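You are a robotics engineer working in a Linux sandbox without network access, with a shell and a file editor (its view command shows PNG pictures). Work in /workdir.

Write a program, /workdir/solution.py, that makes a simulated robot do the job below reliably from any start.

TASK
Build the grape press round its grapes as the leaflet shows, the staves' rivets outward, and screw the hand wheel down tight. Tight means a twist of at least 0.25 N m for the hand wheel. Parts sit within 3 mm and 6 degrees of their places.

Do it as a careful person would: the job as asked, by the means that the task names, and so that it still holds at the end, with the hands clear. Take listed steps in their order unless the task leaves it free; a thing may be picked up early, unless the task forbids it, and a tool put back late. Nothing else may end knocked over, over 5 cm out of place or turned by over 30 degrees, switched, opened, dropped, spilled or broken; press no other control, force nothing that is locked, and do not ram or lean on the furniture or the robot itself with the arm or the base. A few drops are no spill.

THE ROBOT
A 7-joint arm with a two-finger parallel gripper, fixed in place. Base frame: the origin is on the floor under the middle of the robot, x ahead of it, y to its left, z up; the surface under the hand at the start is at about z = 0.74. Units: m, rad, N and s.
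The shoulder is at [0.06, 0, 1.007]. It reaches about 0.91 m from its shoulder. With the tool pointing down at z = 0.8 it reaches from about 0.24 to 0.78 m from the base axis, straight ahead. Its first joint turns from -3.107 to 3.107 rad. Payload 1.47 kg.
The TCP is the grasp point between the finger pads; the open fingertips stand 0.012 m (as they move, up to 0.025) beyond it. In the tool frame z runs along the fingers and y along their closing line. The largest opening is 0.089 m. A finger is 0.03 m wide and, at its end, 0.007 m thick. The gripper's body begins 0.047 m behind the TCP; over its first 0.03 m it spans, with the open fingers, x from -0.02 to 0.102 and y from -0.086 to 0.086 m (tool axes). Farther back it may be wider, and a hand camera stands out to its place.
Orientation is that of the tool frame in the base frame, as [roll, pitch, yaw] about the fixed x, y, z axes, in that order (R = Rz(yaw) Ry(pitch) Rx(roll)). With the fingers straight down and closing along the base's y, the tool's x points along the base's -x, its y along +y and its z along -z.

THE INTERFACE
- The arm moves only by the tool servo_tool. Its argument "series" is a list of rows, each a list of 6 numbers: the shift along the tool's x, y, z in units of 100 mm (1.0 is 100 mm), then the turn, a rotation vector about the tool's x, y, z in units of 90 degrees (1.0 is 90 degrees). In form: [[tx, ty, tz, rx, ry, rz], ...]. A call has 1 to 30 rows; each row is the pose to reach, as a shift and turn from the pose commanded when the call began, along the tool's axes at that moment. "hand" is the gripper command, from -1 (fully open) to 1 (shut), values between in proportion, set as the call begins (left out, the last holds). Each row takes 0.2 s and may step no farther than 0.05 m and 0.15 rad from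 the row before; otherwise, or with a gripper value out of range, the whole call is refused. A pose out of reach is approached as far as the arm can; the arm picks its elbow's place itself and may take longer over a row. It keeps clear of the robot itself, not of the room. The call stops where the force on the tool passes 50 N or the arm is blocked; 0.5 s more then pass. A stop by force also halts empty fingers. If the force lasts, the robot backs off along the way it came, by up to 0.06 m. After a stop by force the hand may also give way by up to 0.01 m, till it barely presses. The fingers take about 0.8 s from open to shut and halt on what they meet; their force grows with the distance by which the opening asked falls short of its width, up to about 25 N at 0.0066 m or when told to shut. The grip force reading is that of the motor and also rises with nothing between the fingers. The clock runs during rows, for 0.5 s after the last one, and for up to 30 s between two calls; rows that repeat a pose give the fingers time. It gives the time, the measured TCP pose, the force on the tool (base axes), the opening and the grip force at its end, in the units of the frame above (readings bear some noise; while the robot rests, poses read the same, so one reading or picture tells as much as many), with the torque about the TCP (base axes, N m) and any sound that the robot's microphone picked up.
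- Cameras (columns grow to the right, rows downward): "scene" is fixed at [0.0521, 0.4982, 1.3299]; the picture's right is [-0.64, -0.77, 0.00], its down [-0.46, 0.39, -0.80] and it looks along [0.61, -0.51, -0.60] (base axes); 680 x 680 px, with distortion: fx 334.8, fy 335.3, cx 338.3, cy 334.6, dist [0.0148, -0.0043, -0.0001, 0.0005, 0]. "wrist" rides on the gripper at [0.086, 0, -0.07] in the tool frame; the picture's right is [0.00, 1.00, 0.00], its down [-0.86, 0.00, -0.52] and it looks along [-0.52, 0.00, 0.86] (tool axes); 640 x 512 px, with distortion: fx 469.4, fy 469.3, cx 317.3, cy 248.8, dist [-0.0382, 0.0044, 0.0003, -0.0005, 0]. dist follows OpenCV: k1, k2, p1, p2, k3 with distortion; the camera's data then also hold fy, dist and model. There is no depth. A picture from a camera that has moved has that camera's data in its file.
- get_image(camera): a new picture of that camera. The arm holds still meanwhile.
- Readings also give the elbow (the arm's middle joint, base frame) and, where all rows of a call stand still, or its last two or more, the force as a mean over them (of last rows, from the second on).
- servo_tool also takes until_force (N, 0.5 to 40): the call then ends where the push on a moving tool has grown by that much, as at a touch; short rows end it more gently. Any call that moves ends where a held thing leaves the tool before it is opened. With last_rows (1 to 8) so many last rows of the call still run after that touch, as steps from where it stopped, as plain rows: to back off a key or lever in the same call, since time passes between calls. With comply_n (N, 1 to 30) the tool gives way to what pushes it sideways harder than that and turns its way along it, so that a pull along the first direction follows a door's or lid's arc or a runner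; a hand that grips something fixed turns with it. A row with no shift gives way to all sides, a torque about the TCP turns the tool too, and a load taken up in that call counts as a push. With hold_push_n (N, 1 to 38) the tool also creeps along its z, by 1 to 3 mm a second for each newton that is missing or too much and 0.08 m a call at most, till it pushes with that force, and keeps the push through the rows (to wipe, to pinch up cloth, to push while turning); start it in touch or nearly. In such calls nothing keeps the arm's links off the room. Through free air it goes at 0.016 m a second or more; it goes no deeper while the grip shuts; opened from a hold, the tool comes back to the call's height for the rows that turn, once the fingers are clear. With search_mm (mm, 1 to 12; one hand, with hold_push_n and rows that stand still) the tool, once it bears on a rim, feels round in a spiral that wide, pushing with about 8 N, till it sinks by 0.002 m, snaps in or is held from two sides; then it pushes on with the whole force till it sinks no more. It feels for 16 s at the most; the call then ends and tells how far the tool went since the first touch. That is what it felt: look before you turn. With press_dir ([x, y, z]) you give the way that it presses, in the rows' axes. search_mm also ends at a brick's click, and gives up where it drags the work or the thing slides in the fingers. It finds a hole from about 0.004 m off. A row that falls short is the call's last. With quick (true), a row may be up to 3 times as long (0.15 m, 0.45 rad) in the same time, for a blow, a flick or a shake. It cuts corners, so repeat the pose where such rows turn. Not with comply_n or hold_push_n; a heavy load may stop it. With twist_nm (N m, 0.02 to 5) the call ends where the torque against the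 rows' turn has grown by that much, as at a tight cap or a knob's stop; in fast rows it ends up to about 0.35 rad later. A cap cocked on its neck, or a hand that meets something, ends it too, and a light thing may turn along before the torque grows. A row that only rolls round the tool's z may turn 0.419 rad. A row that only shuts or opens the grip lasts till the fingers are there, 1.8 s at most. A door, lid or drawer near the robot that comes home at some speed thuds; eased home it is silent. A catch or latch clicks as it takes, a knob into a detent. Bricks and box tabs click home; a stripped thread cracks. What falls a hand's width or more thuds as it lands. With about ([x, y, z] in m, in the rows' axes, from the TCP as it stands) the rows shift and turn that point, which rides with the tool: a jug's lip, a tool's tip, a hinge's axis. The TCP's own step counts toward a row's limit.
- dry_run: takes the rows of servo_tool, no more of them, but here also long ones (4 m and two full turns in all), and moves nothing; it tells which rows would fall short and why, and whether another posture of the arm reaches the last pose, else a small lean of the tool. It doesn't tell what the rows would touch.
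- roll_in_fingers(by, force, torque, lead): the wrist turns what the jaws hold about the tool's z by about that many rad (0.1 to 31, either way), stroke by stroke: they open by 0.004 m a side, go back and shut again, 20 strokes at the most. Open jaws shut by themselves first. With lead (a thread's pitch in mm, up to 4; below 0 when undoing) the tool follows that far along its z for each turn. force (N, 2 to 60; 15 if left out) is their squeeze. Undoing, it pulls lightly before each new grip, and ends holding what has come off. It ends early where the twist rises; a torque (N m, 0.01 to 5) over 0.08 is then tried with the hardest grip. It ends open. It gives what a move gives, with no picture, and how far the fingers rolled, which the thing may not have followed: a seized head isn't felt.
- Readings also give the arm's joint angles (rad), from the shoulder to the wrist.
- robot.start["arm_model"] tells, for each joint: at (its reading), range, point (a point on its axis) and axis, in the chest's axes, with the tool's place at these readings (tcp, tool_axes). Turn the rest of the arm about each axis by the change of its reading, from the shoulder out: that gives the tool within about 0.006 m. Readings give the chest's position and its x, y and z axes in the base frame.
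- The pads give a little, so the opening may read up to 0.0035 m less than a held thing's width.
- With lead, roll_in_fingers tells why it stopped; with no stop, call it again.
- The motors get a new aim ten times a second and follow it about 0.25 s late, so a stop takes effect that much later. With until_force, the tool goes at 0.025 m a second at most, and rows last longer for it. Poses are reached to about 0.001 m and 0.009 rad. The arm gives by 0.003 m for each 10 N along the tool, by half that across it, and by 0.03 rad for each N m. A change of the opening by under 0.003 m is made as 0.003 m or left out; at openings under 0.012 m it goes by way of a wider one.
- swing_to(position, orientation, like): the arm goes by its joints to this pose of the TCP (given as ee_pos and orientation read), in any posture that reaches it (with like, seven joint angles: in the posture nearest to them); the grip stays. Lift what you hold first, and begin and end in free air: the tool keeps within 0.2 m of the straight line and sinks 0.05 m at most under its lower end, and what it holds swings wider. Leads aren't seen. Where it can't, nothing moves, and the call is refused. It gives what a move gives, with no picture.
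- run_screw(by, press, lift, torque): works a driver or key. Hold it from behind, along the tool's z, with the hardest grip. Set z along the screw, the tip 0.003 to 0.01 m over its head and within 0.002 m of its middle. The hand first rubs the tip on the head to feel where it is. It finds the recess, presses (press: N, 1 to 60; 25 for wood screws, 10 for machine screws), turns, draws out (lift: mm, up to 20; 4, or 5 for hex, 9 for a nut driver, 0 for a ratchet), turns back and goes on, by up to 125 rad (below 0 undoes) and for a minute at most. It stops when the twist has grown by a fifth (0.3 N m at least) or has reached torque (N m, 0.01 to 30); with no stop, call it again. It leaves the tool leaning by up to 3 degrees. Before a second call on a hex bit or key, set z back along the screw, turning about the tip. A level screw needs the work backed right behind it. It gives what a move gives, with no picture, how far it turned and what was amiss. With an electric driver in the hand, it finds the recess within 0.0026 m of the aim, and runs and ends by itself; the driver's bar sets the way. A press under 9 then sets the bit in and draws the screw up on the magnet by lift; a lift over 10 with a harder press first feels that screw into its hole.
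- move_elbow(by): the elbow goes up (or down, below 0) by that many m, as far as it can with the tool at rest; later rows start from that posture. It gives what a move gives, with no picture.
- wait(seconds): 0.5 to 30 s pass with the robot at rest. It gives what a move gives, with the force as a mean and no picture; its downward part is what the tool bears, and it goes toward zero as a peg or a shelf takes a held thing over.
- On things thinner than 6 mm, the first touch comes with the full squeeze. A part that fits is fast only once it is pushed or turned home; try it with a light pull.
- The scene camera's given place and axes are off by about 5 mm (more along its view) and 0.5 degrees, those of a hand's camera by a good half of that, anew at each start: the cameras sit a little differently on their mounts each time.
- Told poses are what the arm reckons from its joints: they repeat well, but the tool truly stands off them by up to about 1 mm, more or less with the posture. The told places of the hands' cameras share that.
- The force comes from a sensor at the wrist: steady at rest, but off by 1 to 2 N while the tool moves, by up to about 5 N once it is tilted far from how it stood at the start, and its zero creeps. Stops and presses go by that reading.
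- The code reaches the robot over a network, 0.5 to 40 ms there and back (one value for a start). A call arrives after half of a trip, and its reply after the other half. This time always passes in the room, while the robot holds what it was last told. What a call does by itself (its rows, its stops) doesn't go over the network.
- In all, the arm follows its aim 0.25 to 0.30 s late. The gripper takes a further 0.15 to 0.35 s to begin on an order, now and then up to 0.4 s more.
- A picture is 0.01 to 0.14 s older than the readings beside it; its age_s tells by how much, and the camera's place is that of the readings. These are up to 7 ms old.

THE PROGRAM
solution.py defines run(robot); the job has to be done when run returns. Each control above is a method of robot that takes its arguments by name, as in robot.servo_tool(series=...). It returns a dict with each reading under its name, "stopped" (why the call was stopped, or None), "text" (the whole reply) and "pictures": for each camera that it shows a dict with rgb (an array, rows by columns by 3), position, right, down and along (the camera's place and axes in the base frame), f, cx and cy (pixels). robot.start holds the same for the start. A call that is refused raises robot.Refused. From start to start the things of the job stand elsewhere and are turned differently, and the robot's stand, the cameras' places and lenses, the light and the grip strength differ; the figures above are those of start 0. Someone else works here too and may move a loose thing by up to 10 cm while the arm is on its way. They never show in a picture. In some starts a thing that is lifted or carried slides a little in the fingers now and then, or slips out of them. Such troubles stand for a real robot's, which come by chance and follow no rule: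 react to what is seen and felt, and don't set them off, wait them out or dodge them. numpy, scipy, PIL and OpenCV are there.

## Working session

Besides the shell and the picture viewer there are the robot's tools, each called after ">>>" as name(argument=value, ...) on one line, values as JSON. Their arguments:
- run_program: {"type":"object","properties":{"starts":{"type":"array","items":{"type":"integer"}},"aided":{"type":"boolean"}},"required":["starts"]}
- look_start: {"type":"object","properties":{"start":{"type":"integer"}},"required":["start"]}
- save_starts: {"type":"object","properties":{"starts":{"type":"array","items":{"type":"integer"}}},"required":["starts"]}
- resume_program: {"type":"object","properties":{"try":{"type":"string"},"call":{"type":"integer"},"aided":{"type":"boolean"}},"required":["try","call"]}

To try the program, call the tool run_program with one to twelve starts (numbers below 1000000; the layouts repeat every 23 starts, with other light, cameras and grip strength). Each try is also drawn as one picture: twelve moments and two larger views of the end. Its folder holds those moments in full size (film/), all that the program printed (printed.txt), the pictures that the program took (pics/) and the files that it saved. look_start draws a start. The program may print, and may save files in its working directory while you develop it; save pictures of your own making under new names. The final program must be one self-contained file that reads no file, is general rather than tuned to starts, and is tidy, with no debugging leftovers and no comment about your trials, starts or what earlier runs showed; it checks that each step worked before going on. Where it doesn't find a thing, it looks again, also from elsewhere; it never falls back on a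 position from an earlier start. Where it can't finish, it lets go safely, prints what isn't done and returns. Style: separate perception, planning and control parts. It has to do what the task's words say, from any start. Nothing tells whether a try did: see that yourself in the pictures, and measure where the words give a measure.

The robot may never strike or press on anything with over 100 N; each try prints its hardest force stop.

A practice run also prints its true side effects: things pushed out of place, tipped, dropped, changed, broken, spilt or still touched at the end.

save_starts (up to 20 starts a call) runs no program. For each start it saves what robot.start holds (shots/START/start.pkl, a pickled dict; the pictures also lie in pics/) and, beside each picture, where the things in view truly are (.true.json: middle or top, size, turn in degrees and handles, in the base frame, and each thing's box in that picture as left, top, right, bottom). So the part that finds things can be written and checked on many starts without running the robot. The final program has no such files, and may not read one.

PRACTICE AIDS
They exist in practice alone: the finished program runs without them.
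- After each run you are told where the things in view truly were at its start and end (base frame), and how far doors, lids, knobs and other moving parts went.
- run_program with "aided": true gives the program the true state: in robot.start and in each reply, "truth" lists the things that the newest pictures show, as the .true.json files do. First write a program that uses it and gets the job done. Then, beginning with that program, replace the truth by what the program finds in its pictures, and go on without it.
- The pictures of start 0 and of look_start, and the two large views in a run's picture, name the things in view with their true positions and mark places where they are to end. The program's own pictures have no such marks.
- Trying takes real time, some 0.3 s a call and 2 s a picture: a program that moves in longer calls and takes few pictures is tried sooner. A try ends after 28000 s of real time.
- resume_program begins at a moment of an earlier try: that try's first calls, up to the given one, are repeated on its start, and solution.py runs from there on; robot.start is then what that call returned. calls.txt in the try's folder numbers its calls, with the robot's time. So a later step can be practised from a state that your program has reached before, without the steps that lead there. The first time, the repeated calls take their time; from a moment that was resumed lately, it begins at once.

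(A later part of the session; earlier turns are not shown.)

```bash
cd /workdir; ls; wc -l src/*
```

```text
__pycache__
acc.py
blk.py
build.sh
collect.py
data.py
dbg.py
ed.py
ev.sh
exp2head.py
exp3head.py
explib.py
fallen.py
final.py
ih2.py
inhand.py
lg.sh
lifts.py
m0.npy
meas.py
mont.py
mont2.py
off.py
pics
q.py
runs
shots
show.py
solution.py
src
start0
start0model.py
t10.py
t11.py
t12.py
t13.py
t14.py
t15.py
t16.py
t17.py
t18.py
t19.py
t2.py
t20.py
t21.py
t22.py
t23.py
t24.py
t25.py
t3.py
t4.py
t5.py
t5s.py
t6.py
t7.py
t7s.py
t8.py
t9.py
t_plan.py
t_survey.py
top.py
v
v1.py
v2.py
v3.py
vt.py
x_c.py
x_drop.py
x_rim.py
x_s.py
x_wheel.py
   230 src/a_geometry.py
   326 src/b_parts.py
   587 src/c_perception.py
   119 src/d_kinematics.py
   516 src/e_planning.py
   123 src/f_control.py
   268 src/g_scout.py
   320 src/h_job.py
  2489 total
```

```bash
cd /workdir; cat src/h_*.py
```

```text
# ======================================================================================
# Control: the job
# ======================================================================================

class Builder:
    TOUCH = 5.0               # N
    TIGHT = 0.35              # N m
    PATIENCE = 14             # moves without headway
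    PROBES = ((0, 0), (0, 0), (0, 2), (0, -2), (2, 0), (-2, 0))       # mm along the part's x and y

    def __init__(self, robot):
        self.arm, self.room = Arm(robot), Room()
        self.planner = Planner(Kinematics(robot.start), self.room)
        self.scout = Scout(self.arm, self.planner)
        self.grip = None      # on the part that is being handled

    def build(self):
        """Works through the leaflet until it is done, or nothing more comes of trying."""
        self.scout.survey()
        fruitless = best = 0
        while self.room.open_steps() and fruitless < self.PATIENCE:
            step = self.room.open_steps()[0]
            with noting_setbacks(step.kind.name):
                self.advance(step)
            if self.grip:
                self.recover()
            placed = sum(thing.place is not None for thing in self.room.things)
            fruitless, best = 0 if placed > best else fruitless + 1, max(best, placed)

    def advance(self, step):
        """Moves one part to its place, or to a spot from where it can go there."""
        if not self.room.loose(step.kind):
            return self.scout.search_table(step.kind)
        move = self.approach(step)
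        if move.grip.width == 0:
            self.rake(move)
        else:
            self.take(move)
            self.deliver(move, step)
        move.grip.thing.made_way = move.grip.thing.kind is not step.kind
        if move.place and step.kind is not WHEEL:
            self.check_seats(move.grip.thing)

    def deliver(self, move, step):
        if move.slides:
            self.arm.touch(move.tool.raised(move.grip.tool.p[2] - move.tool.p[2]), 3 * self.TOUCH)
        elif move.place:
            self.set_in(move, step)
        else:
            self.set_aside(move)
        if move.place and step.kind is WHEEL:
            self.screw_down(move)
        else:
            self.let_go(move)

    def check_seats(self, thing):
        """Sees that the part sits in its place, and that it hasn't pushed its fellow out of its own."""
        view = self.scout.look()
        fellows = [other for other in self.room.of_kind(thing.kind) if other.place and other.kind is not STAVE]
        for part in [thing] + fellows:
            self.scout.check_seat(part, view)

    def recover(self):
        """Frees the hand after a setback, and sees where things are now."""
        grip, lifted = self.grip, self.room.held
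        with noting_setbacks(grip.thing.kind.name):
            move = self.arm.holding and self.planner.parking_move(grip)
            if move:
                self.set_aside(move)
                self.let_go(move)
        with noting_setbacks(grip.thing.kind.name):
            if self.grip:
                self.let_go_here()
                self.scout.find_again(grip.thing)
            if lifted and np.linalg.norm((lifted.middle - self.room.press.middle)[:2]) < 0.2:
                self.scout.inspect_press()

    def let_go_here(self):
        """Lowers what the fingers may hold until it rests, opens them and rises."""
        arm, grip, lifted = self.arm, self.grip, self.room.held
        self.grip = self.room.held = None
        if arm.holding:
            arm.holding = False
            arm.touch(Pose((*arm.pose.p[:2], TABLE), arm.pose.R), self.TOUCH)
        if lifted:
            lifted.pose = arm.pose * grip.hold.inverse()
        arm.set_fingers(min(max(arm.opening + 6 * MM, grip.release), FULL_OPENING))
        way_out = straight(arm.pose, arm.pose.raised(60 * MM), 12 * MM)
        if not lifted and near(arm.pose, grip.tool, 6 * MM, 0.1):
            way_out = map(grip.way_in, way_out)
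        arm.follow(way_out)

    def withdraw(self):
        if self.grip:
            self.let_go_here()
        self.scout.perch()

    # ---- taking a part

    def approach(self, step):
        """Hovers over a part until fresh pictures bear out the plan; returns the move."""
        thing, sightings = None, 0
        for _ in range(6):
            move = self.planner.plan(step, thing) or (sightings and move.followed())
            if not move:
                self.scout.find_again(thing or self.room.loose(step.kind)[0])
                raise Setback("no grip was found")
            grip, sightings = move.grip, sightings if move.grip.thing is thing else 0
            hover = self.planner.hover(grip.entry, gripper_points(round(grip.opening / MM)), 70 * MM)
            if sightings and hover and near(hover, self.arm.pose, 12 * MM, 0.3):
                return move
            self.scout.go(hover, grip.opening)
            if sightings > 1:
                return move
            thing, was = grip.thing, grip.thing.pose
            if self.scout.confirm(thing):
                sightings += 1
            elif self.scout.find_again(thing) and not thing.place:
                sightings = 2 if near(thing.pose, was, 4 * MM, 0.1) else 0
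            else:
                break
        raise Setback("it isn't where it was seen")

    def take(self, move):
        grip = self.grip = move.grip
        grip.thing.failed_holds.append(grip.hold)         # it counts as failed until it has worked
        self.pinch(grip)
        if not move.slides:
            self.lift(grip)
        grip.thing.failed_holds.clear()

    def descend(self, grip):
        top = Pose((*grip.tool.p[:2], self.arm.aim.p[2]), grip.tool.R)
        self.arm.move(grip.way_in(top), grip.opening)
        self.arm.follow(map(grip.way_in, straight(top, grip.tool, 4.5 * MM)), until_force=self.TOUCH)
        if self.arm.pose.p[2] > grip.tool.p[2] + 2 * MM:
            raise Setback("the fingers met something on their way down")

    def pinch(self, grip):
        arm = self.arm
        self.descend(grip)
        arm.set_fingers(0.0)
        if abs(arm.opening - grip.width) > 3.5 * MM:
            raise Setback(f"the fingers closed to {arm.opening / MM:.0f} mm")
        grip.hold = grip.hold * grip.tool.inverse() * arm.pose

    def lift(self, grip):
        """Raises the part a little, and puts it back if it doesn't come along as it should."""
        arm, thing = self.arm, grip.thing
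        start, width, rack = arm.aim, arm.opening, thing.rack
        arm.holding, self.room.held, thing.rack = True, thing, None
        if np.any(grip.escape):
            arm.move(arm.pose.raised(2 * MM))
            arm.move(arm.pose.shifted(grip.escape))
        caught = arm.touch(arm.pose.raised(22 * MM), 3 * self.TOUCH)
        if caught or abs(arm.opening - width) > 1.2 * MM:
            arm.touch(start, self.TOUCH)
            arm.holding, self.room.held, thing.rack = False, None, rack
            raise Setback("it is caught" if caught else "it slid in the fingers")

    def rake(self, move):
        self.grip = move.grip
        self.descend(move.grip)
        self.arm.touch(move.tool, 3 * self.TOUCH)
        self.rise(move)

    # ---- setting it down

    def carry(self, move, least):
        """Takes the part to over its goal, and sees how it sits in the fingers."""
        grip = move.grip
        self.scout.go(self.planner.hover(move.tool, grip.bulk(), least, Planner.CARRY_MARGIN), grip=grip)
        grip.hold = hold_seen(self.scout.look(), grip, self.room.without())

    def line_up(self, move, least, probe=(0, 0)):
        """Brings the part, as it sits in the fingers, square over its goal."""
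        tool = move.tool.shifted(move.goal.R @ (*probe, 0) * MM)
        hover = self.planner.hover(tool, move.grip.bulk(), least)
        if not (hover and near(hover, self.arm.pose, 0.1, 0.6)):
            raise Setback("it sits askew in the fingers")
        self.arm.move(hover)
        return tool

    def lower(self, move, tool, **manner):
        """Lowers the part till it touches; returns how far over its goal that is."""
        touched = self.arm.touch(tool.raised(0 if move.drop else -10 * MM), self.TOUCH, **manner)
        if not (touched or move.drop):
            raise Setback("it found nothing to rest on")
        return self.arm.pose.p[2] - tool.p[2]

    def let_go(self, move):
        self.arm.set_fingers(max(move.grip.release, self.arm.opening))
        self.rise(move)

    def rise(self, move):
        move.grip.thing.pose = move.goal
        self.grip = self.room.held = None
        self.arm.move(self.planner.lifted(self.arm.pose, self.arm.pose.p[2] + 90 * MM) or self.arm.pose)

    def set_aside(self, move):
        self.carry(move, 30 * MM)
        if not self.planner.can_set(move, 3 * MM, MM):
            raise Setback("it sits askew in the fingers")
        self.lower(move, self.line_up(move, 20 * MM))

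    def set_in(self, move, step):
        """Lowers the part into its place; where it bears on a rim, tries again a little aside."""
        def lead_in(pose):
            over_entry = (pose.p[2] - move.tool.p[2] - step.entry) / MM
            return pose.shifted(move.goal.R @ X * step.lead_in
                                * np.interp(over_entry, (-25, -8, 8, 25), (0, 1, 1, 0)))

        arm, grip, taken = self.arm, move.grip, move.grip.hold
        for probe in self.PROBES:
            least = max(step.entry - move.drop, 0) + 12 * MM
            self.carry(move, least)
            slid = abs(grip.hold.p[2] - taken.p[2])
            margins = np.array((2.4, 2.0, 1.5, 1.0) if step.tipped else (1.0,)) * MM
            if not (lean_of(move.goal * grip.hold) < step.lean + 0.15 and slid < step.slide
                    and any(self.planner.can_set(move, step.drop + 4 * MM, margin) for margin in margins)):
                raise Setback("it sits askew in the fingers")
            left = self.lower(move, self.line_up(move, least, probe), pace=step.pace, detour=lead_in)
            if step.tipped:
                arm.settle(move.tool)
            if self.goes_in(move, left, entered=step.entry - move.drop - left - slid / 2):
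                return
            arm.move(arm.pose.raised(10 * MM))
        raise Setback("it doesn't go in")

    def goes_in(self, move, left, entered):
        """Whether a part may be let go that has stopped so far over its goal, and so deep in its guide."""
        if move.grip.thing.kind is WHEEL:
            return self.thread_catches(move.grip)
        return left < 2.5 * MM or (move.grip.thing.kind is STAVE and entered > MM and self.let_sink(move))

    def let_sink(self, move):
        """Opens round a stave that is in its socket's mouth and follows it down; takes it again
        if it doesn't sink."""
        self.arm.set_fingers(move.grip.release)
        if not self.arm.touch(move.tool, self.TOUCH):
            return True
        self.arm.set_fingers(0.0)
        self.arm.holding = True
        return False

    # ---- the hand wheel

    def thread_catches(self, grip):
        """Turns the wheel, pushed onto the spindle, and tries with a light pull whether it is fast."""
        arm = self.arm
        hub = (arm.pose * grip.hold.inverse()).p
        arm.follow([nudged(arm.aim, hub, (0, 0, 0, 0, 0, -0.13 * k)) for k in range(1, 16)], hold_push_n=6)
        low = arm.pose
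        arm.touch(low.raised(9 * MM), 12, pace=MM)
        return arm.pose.p[2] < low.p[2] + 3.5 * MM

    def screw_down(self, move):
        """Spins the wheel down its thread; if it binds early, backs it off and tries again."""
        arm, grip = self.arm, move.grip
        left = arm.pose.p[2] - move.tool.p[2]
        arm.set_fingers(grip.width + 14 * MM)
        for attempt in range(3):
            arm.touch(self.over_spindle(move, left + 3 * MM + fingertip(grip.width)), self.TOUCH)
            if attempt:
                arm.call("roll_in_fingers", by=-2 * np.pi, lead=-2, force=20)
            for _ in range(5):
                if arm.call("roll_in_fingers", by=4 * np.pi, lead=2, torque=self.TIGHT + 0.05, force=20):
                    break
            tight, left = self.takes_twist(grip), self.height_left(move)
            if left < (3 * MM if tight else -3 * MM):
                break
        self.rise(move)
        self.scout.check_seat(grip.thing, self.scout.look())
        for wheel in self.room.of_kind(WHEEL):
            wheel.place = wheel.place if tight and abs(left) < 3 * MM else None
            if not wheel.place and np.linalg.norm(wheel.pose.p - move.goal.p) < 20 * MM:
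                raise Impasse("the hand wheel is on its thread, but didn't come down tight")

    @staticmethod
    def over_spindle(move, height):
        """The upright tool at that height over the wheel's place."""
        return Pose(move.goal(UP * height), tool_axes(azimuth(move.goal.p)))

    def height_left(self, move):
        """Feels with the shut fingers how far over its place the wheel stands."""
        arm = self.arm
        top = self.over_spindle(move, 2 * WHEEL.shape.half_size[2] + fingertip(0.0))
        arm.move(top.raised(25 * MM))
        arm.set_fingers(0.0)
        arm.touch(top.raised(-5 * MM), self.TOUCH)
        left = arm.pose.p[2] - top.p[2]
        arm.move(top.raised(25 * MM))
        arm.set_fingers(move.grip.width + 18 * MM)
        return left

    def takes_twist(self, grip):
        """Whether the wheel, gripped hard and turned little by little, bears the twist."""
        arm, free, twist = self.arm, self.arm.twist, 0.0
        arm.set_fingers(0.0)
        for _ in range(25 if abs(arm.opening - grip.width) < 3.5 * MM else 0):
            arm.follow([arm.aim * Pose.flat(0, 0, 0, 0.005)] * 2)
            twist = arm.twist - free
            if twist > self.TIGHT:
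                break
        arm.set_fingers(grip.width + 14 * MM)
        return twist > self.TIGHT


def run(robot):
    builder = Builder(robot)
    try:
        builder.build()
    except (Setback, Impasse) as trouble:
        print(trouble)
    with noting_setbacks("withdrawing"):
        builder.withdraw()
    missing = [step.kind.name for step in builder.room.open_steps()]
    print(f"Not done: {', '.join(missing)}." if missing else "The press is built and tight.")
```

```bash
cd /workdir; cat src/g_*.py; cat src/f_*.py
```

```text
# ======================================================================================
# Control: looking about
# ======================================================================================

class Scout:
    """Takes the camera round and keeps the room's list of things up to date."""

    FOUND = 0.5               # silhouette score from which a part counts as seen
    RACK_FOUND = 0.3
    PRESENT = 0.55            # share of a part that has to show its colour
    FILLED = 0.86             # the same for a stave to count as standing in its socket
    ALL_ROUND = ((0, 0.5), (1.6, 0), (2.4, 0.2), (0, 0.12), (-1.6, 0), (-2.4, 0.2))   # roll, pitch

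    def __init__(self, arm, planner):
        self.arm, self.planner, self.room = arm, planner, planner.room
        self.white, self.mount = None, Pose()

    def shot(self):
        return self.arm.picture(), self.arm.pose, self.arm.opening

    def develop(self, shots):
        return [View(picture, self.white, self.mount, tool, opening)
                for picture, tool, opening in shots]

    def look(self):
        return self.develop([self.shot()])[0]

    def go(self, goal, opening=None, grip=None):
        """Travels clear of all things, with the fingers at that opening or holding the grip."""
        if self.arm.contorted and not grip:
            self.perch()
        self.travel(goal, opening, grip)

    def travel(self, goal, opening, grip=None):
        if grip:
            points, margin = grip.bulk(), Planner.CARRY_MARGIN
        else:
            points, margin = gripper_points(round(max(opening, self.arm.opening) / MM)), Planner.PATH_MARGIN
        corners = goal and self.planner.route(self.arm.pose, goal, points, margin)
        if not corners:
            raise Setback("there is no clear path")
        first, last = corners
        if np.linalg.norm(first.p - self.arm.pose.p) > MM:
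            self.arm.move(first)
        self.arm.sweep(last, opening)
        if last is not goal:
            self.arm.move(goal)

    @staticmethod
    def high_pose(angle, pitch=0.0):
        return Pose(SHOULDER + heading(angle) * 0.53 + UP * (TABLE + 0.43), tool_axes(angle, pitch))

    def perch(self):
        """Goes as high over the table as the arm's posture lets it, and sets that posture right."""
        pose = self.high_pose(np.clip(azimuth(self.arm.pose.p), -0.8, 0.8), 0.6)
        try:
            self.travel(pose, self.arm.opening)
        except Setback:
            if self.arm.pose.p[2] < TABLE + 0.26:
                raise
        self.arm.swing(pose, self.planner.kinematics.solve(pose))

    def shot_of(self, target, distance, roll=0.0, pitch=0.5):
        self.go(self.planner.viewpoint(target, distance, roll, pitch), FULL_OPENING)
        return self.shot()

    def views_round(self, spot, angles=ALL_ROUND, distance=0.35):
        """Views of a spot, from those of the sides that can be got to."""
        shots = []
        for angle in angles:
            with noting_setbacks("looking round"):
                shots.append(self.shot_of(spot, distance, *angle))
        return self.develop(shots) or [self.look()]

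    def sweep_table(self, spread=0.8):
        """Pictures of the whole table; the tool has to be high above it."""
        angles = np.linspace(-spread, spread, 9) * (-1 if self.arm.pose.p[1] > 0 else 1)
        poses = [self.high_pose(angle, 0.4 if k % 2 else 0.8) for k, angle in enumerate(angles)]
        self.arm.swing(poses[0], self.planner.kinematics.solve(poses[0]))
        shots = []
        for pose in poses:
            self.arm.sweep(pose, FULL_OPENING)
            shots.append(self.shot())
        return shots

    # ---- the first survey

    def survey(self):
        shots = self.sweep_table()
        self.white = table_colour([picture for picture, _, _ in shots])
        if not self.find_furniture(self.develop(shots)):
            shots += self.sweep_table(1.1)
            if not self.find_furniture(self.develop(shots)):
                raise Setback("the press and its two racks weren't found")
        shots += self.calibrate_on_press(shots)
        views = self.develop(shots)
        for rack in self.room.loose(RACK):
            self.orient_rack(rack, views)
        for step in STEPS[1:]:
            self.find_parts(step.kind, len(step.places), views)
        self.room.table = TableTop(views, self.room.things)

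    def find_furniture(self, views):
        room = self.room
        room.things = []
        for score, pose in Finder(views, []).anywhere(PRESS)[:1]:
            if score > self.FOUND:
                room.press = room.add(PRESS, pose)
        for score, pose in Finder(views, room.things).anywhere(PRINTS, np.linspace(-1, 1, 21))[:1]:
            if score > self.RACK_FOUND:
                room.add(LEAFLET, pose)
        for score, pose in Finder(views, room.things).anywhere(stocked_rack(RACK_SLOTS))[:2]:
            if score > self.RACK_FOUND:
                rack = room.add(RACK, pose)
                for slot in RACK_SLOTS:
                    room.add(STAVE, pose * slot, rack=rack, slot=slot)
        return room.press in room.things and len(room.loose(RACK)) == 2

    def calibrate_on_press(self, earlier):
        """Looks at the press from all round, for its pose and for the camera's true seat."""
        press, others = self.room.press, self.room.without(self.room.press)
        shots = [self.shot_of(press.pose(UP * 60 * MM), 0.35, *angle) for angle in self.ALL_ROUND]
        press.pose, self.mount, fit = calibrate(self.develop(earlier + shots), press, others)
        if fit < 0.6:
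            raise Setback("the press couldn't be measured")
        views = self.develop(shots)
        press.pose = max((press.pose * Pose(R=socket.R) for socket in SOCKETS),
                         key=lambda pose: spout_and_feet_seen(views, pose))
        return shots

    def orient_rack(self, rack, views):
        """Finds out which way the rivets face, looking from the rack's ends if need be."""
        others = self.room.without(rack, *self.room.staves_in(rack))
        outward = np.sign((rack.pose.p - self.room.press.pose.p) @ rack.pose.R[:, 0])
        ends = [rack.pose((side * outward * 70 * MM, 0, 0)) for side in (1, -1)]
        while True:
            ways = [refine(views, Thing(stocked_rack(RACK_SLOTS), rack.pose * Pose.flat(0, 0, 0, yaw)),
                           others)[0] for yaw in (0, np.pi)]
            rivets = [rivets_seen(views, [Thing(STAVE, way * slot) for slot in RACK_SLOTS], others)
                      for way in ways]
            if (max(rivets) > 0.02 and min(rivets) < 0.01) or not ends:
                return self.room.set_pose(rack, ways[int(np.argmax(rivets))])
            views = views + self.develop([self.shot_of(ends.pop(0) + UP * 60 * MM, 0.3)])

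    def find_parts(self, kind, count, views):
        """Adds up to so many parts of the kind that the views show."""
        for score, pose in Finder(views, self.room.things).anywhere(kind)[:count]:
            if score > self.FOUND:
                self.room.add(kind, refine(views, Thing(kind, pose), self.room.things)[0])

    # ---- looking again

    def relocate(self, thing, views, reach, swing):
        """Measures the thing anew if it is within reach of where it was; tells whether it is."""
        whole = thing.rack or thing
        staves = self.room.staves_in(whole)
        kind = stocked_rack(tuple(stave.slot for stave in staves)) if staves else whole.kind
        others = self.room.without(whole, *staves)
        finder, swing = Finder(views, others), min(swing, np.pi / whole.kind.folds)
        score, pose = finder.near(kind, whole.pose, reach, np.arange(-swing, swing + 0.01, 0.1))
        if reach > 20 * MM:
            score, pose = finder.near(kind, pose, 15 * MM, np.linspace(-0.15, 0.15, 7))
        if score < (self.RACK_FOUND if whole.kind is RACK else self.FOUND):
            return False
        self.room.set_pose(whole, refine(views, Thing(kind, pose), others, reaches=(10, 6, 4, 2, 2))[0])
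        return True

    def refresh(self, views):
        """Measures anew those things on the table that don't show where they were."""
        for thing in filter(self.room.stands_free, self.room.without()):
            if colour_seen(views, thing, self.room.without(thing)) < 0.8:
                self.relocate(thing, views, 0.13, np.pi)

    def confirm(self, thing):
        """Takes a picture from here, and tells whether the thing is about where it was."""
        views, others = [self.look()], self.room.without(thing)
        on_table = thing.rack or self.room.on_table(thing)
        if not (on_table and self.relocate(thing, views, 10 * MM, 0.1)):
            pose, fit = refine(views, thing, others, (2 * MM, 2 * MM, 0, 0, 0, 0.03))
            if fit > 0.3 and not thing.rack:
                thing.pose = pose
            elif on_table:
                return False
        return colour_seen(views, thing, others) > self.PRESENT

    def find_moved(self, thing):
        """Looks for a thing that has been pushed about on the table; tells whether it is found."""
        if not self.room.stands_free(thing.rack or thing):
            return False
        views = self.views_round(thing.middle, self.ALL_ROUND[:2], 0.42)
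        return (self.relocate(thing, views, 0.13, np.pi)
                and colour_seen(views, thing, self.room.without(thing)) > self.PRESENT)

    def pick_out(self, thing, views, centre, reach, cell):
        """Adds a part that lies anyhow within reach of the centre; tells whether it is found."""
        kind, known, table = thing.kind, self.room.without(), self.room.table
        self.refresh(views)
        for spot in Carving(views, known, table, kind, centre, reach, cell).bright_spots():
            central = np.linalg.norm(spot - centre) < 90 * MM and len(views) <= len(self.ALL_ROUND)
            close = views if central else self.views_round(spot)
            self.refresh([] if central else close)
            span = 2 * kind.shape.radius + 15 * MM
            pose = Carving(close, known, table, kind, spot, span, 3 * MM).best_pose()
            if pose and colour_seen(close, Thing(kind, pose), known) > self.PRESENT:
                self.room.things.append(thing)
                self.room.set_pose(thing, pose)
                self.room.note_place(thing)
                return True
        return False

    def find_fallen(self, thing):
        """Looks all round for a thing that may lie anyhow; forgets it unless it is found."""
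        self.room.things.remove(thing)
        thing.rack = None
        over_press = np.linalg.norm((thing.middle - self.room.press.middle)[:2]) < 0.1
        spot = np.array([*thing.middle[:2], TABLE + (0.1 if over_press else 0.04)])
        return self.pick_out(thing, self.views_round(spot), spot, 0.33, 6 * MM)

    def find_again(self, thing):
        return self.find_moved(thing) or self.find_fallen(thing)

    def search_table(self, kind):
        """Looks over the whole table for one more part of the kind."""
        for spread in (0.9, 1.15, 0.7):
            self.perch()
            views, count = self.develop(self.sweep_table(spread)), len(self.room.things)
            if kind is not STAVE:
                self.find_parts(kind, 1, views)
            if len(self.room.things) > count or self.pick_out(
                    Thing(kind, Pose()), views, (0.55, 0, TABLE), 0.7, 8 * MM):
                return
        raise Impasse(f"no {kind.name} was found")

    # ---- checking the work

    def measure_seat(self, thing, views, least):
        """Measures a part in the press and notes whether it is in its place; tells whether it could."""
        others = self.room.without(thing)
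        if thing.kind is STAVE:
            pose, seen = thing.pose, colour_seen(views, thing, others) > self.FILLED
        else:
            pose, fit = seat_pose(views, thing, others)
            seen = fit > least and colour_seen(views, Thing(thing.kind, pose), others) > self.PRESENT
        if seen:
            thing.pose = pose
            self.room.note_place(thing)
        return seen

    def check_seat(self, thing, view):
        """Makes sure that a part sits in its place; else it is found, and counts as loose."""
        if self.measure_seat(thing, [view], 0.3) and thing.place:
            return
        views = [view] + self.views_round(thing.middle, self.ALL_ROUND[1:5:3], 0.27)
        if not self.measure_seat(thing, views, 0.3):
            self.find_fallen(thing)

    def inspect_press(self):
        """Sees after a mishap whether the parts that lie free in the press are still in place."""
        room = self.room
        parts = [thing for thing in room.of_kind(PLATE, BLOCK, BRIDGE) if thing.place]
        views = parts and self.views_round(room.press.middle, self.ALL_ROUND[:2] + self.ALL_ROUND[4:5], 0.3)
        for thing in parts:
            if not (self.measure_seat(thing, views, 0.5) or colour_seen(views, thing, room.without(thing)) > 0.3):
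                thing.place = None
            if not thing.place:
                return room.loosen_above(thing)


# ======================================================================================
# Control: the arm
# ======================================================================================

class Setback(Exception):
    """A step didn't work; it may be tried again."""


class Impasse(Exception):
    """The job can't go on."""


@contextmanager
def noting_setbacks(subject):
    try:
        yield
    except Setback as setback:
        print(f"{subject}: {setback}")


class Arm:
    """Motions of the tool. `aim` is the commanded pose, kept in step with the readings."""

    def __init__(self, robot):
        self.robot = robot
        self.reading = robot.start
        self.aim = self.pose
        self.holding = False

    @property
    def pose(self):
        axes = Rotation.from_euler("xyz", self.reading["orientation"]).as_matrix()
        return Pose(self.reading["ee_pos"], axes)

    @property
    def opening(self):
        return self.reading["grip_width"]

    @property
    def twist(self):
        """The torque on the tool about the upright."""
        return self.reading["ft_torque"][2]

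    @property
    def contorted(self):
        """Whether the elbow has drifted far to the side, or the wrist has flipped or is about to."""
        joints = self.reading["joint angles"]
        return abs(joints[2]) > 1.1 or abs(joints[4]) > 1.6 or joints[5] < 0.0

    def call(self, control, **arguments):
        """Runs one control and returns why it stopped, or None."""
        try:
            self.reading = getattr(self.robot, control)(**arguments)
        except self.robot.Refused as refusal:
            raise Setback(f"{control} was refused: {refusal}") from None
        stop, self.aim = self.reading["stopped"], self.pose
        if self.holding and ("left the tool" in (stop or "") or self.opening < 2 * MM):
            self.holding = False
            raise Setback("the part left the fingers")
        return stop

    def follow(self, poses, opening=None, **options):
        """Runs through the poses and returns why it stopped early, or None."""
        if opening is not None:
            options["hand"] = float(np.clip(1 - 2 * opening / FULL_OPENING, -1, 1))
        poses = list(poses)
        while poses:
            origin, rows = self.aim.inverse(), []
            while poses and len(rows) < 30:
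                step = origin * poses[0]
                swing = turn_vector(step.R)
                if rows and np.linalg.norm(swing) > 2.8:
                    break
                rows.append(np.r_[step.p * 10, swing / (np.pi / 2)].tolist())
                target = poses.pop(0)
            stop = self.call("servo_tool", series=rows, **options)
            if not stop and np.linalg.norm(self.pose.p - target.p) > 8 * MM:
                stop = "the pose wasn't reached"
            if stop:
                return stop
            self.aim = between(target, self.pose, min(1.0, 0.25 + np.linalg.norm(rows[-1]) / 1.5))
        return None

    def travel(self, poses, opening=None):
        """Runs through free air and comes to rest."""
        stop = self.follow(poses + poses[-1:], opening)
        if stop:
            raise Setback(stop)

    @property
    def stride(self):
        return (28 if self.holding else 46) * MM

    def move(self, goal, opening=None):
        self.travel(straight(self.aim, goal, self.stride, self.holding), opening)

    def sweep(self, goal, opening=None):
        self.travel(arc(self.aim, goal, self.stride, self.holding), opening)

    def touch(self, goal, force, pace=4.5 * MM, detour=lambda pose: pose):
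        """Moves until the force has grown that much; tells whether it did."""
        way = [detour(pose) for pose in straight(self.aim, goal, pace)]
        return self.follow(way, until_force=force) is not None

    def settle(self, goal):
        """Takes out what is left of a small level error."""
        for _ in range(3):
            error = (goal.p - self.pose.p) * (1, 1, 0)
            if 0.5 * MM < np.linalg.norm(error) < 3 * MM:
                self.follow([self.aim.shifted(error)] * 2)

    def set_fingers(self, opening):
        self.holding = False
        self.follow([self.aim] * 3, opening)

    def swing(self, goal, joints):
        self.call("swing_to", position=goal.p.tolist(), like=joints.tolist(),
                  orientation=Rotation.from_matrix(goal.R).as_euler("xyz").tolist())

    def picture(self):
        return self.robot.get_image(camera="wrist")["pictures"]["wrist"]
```

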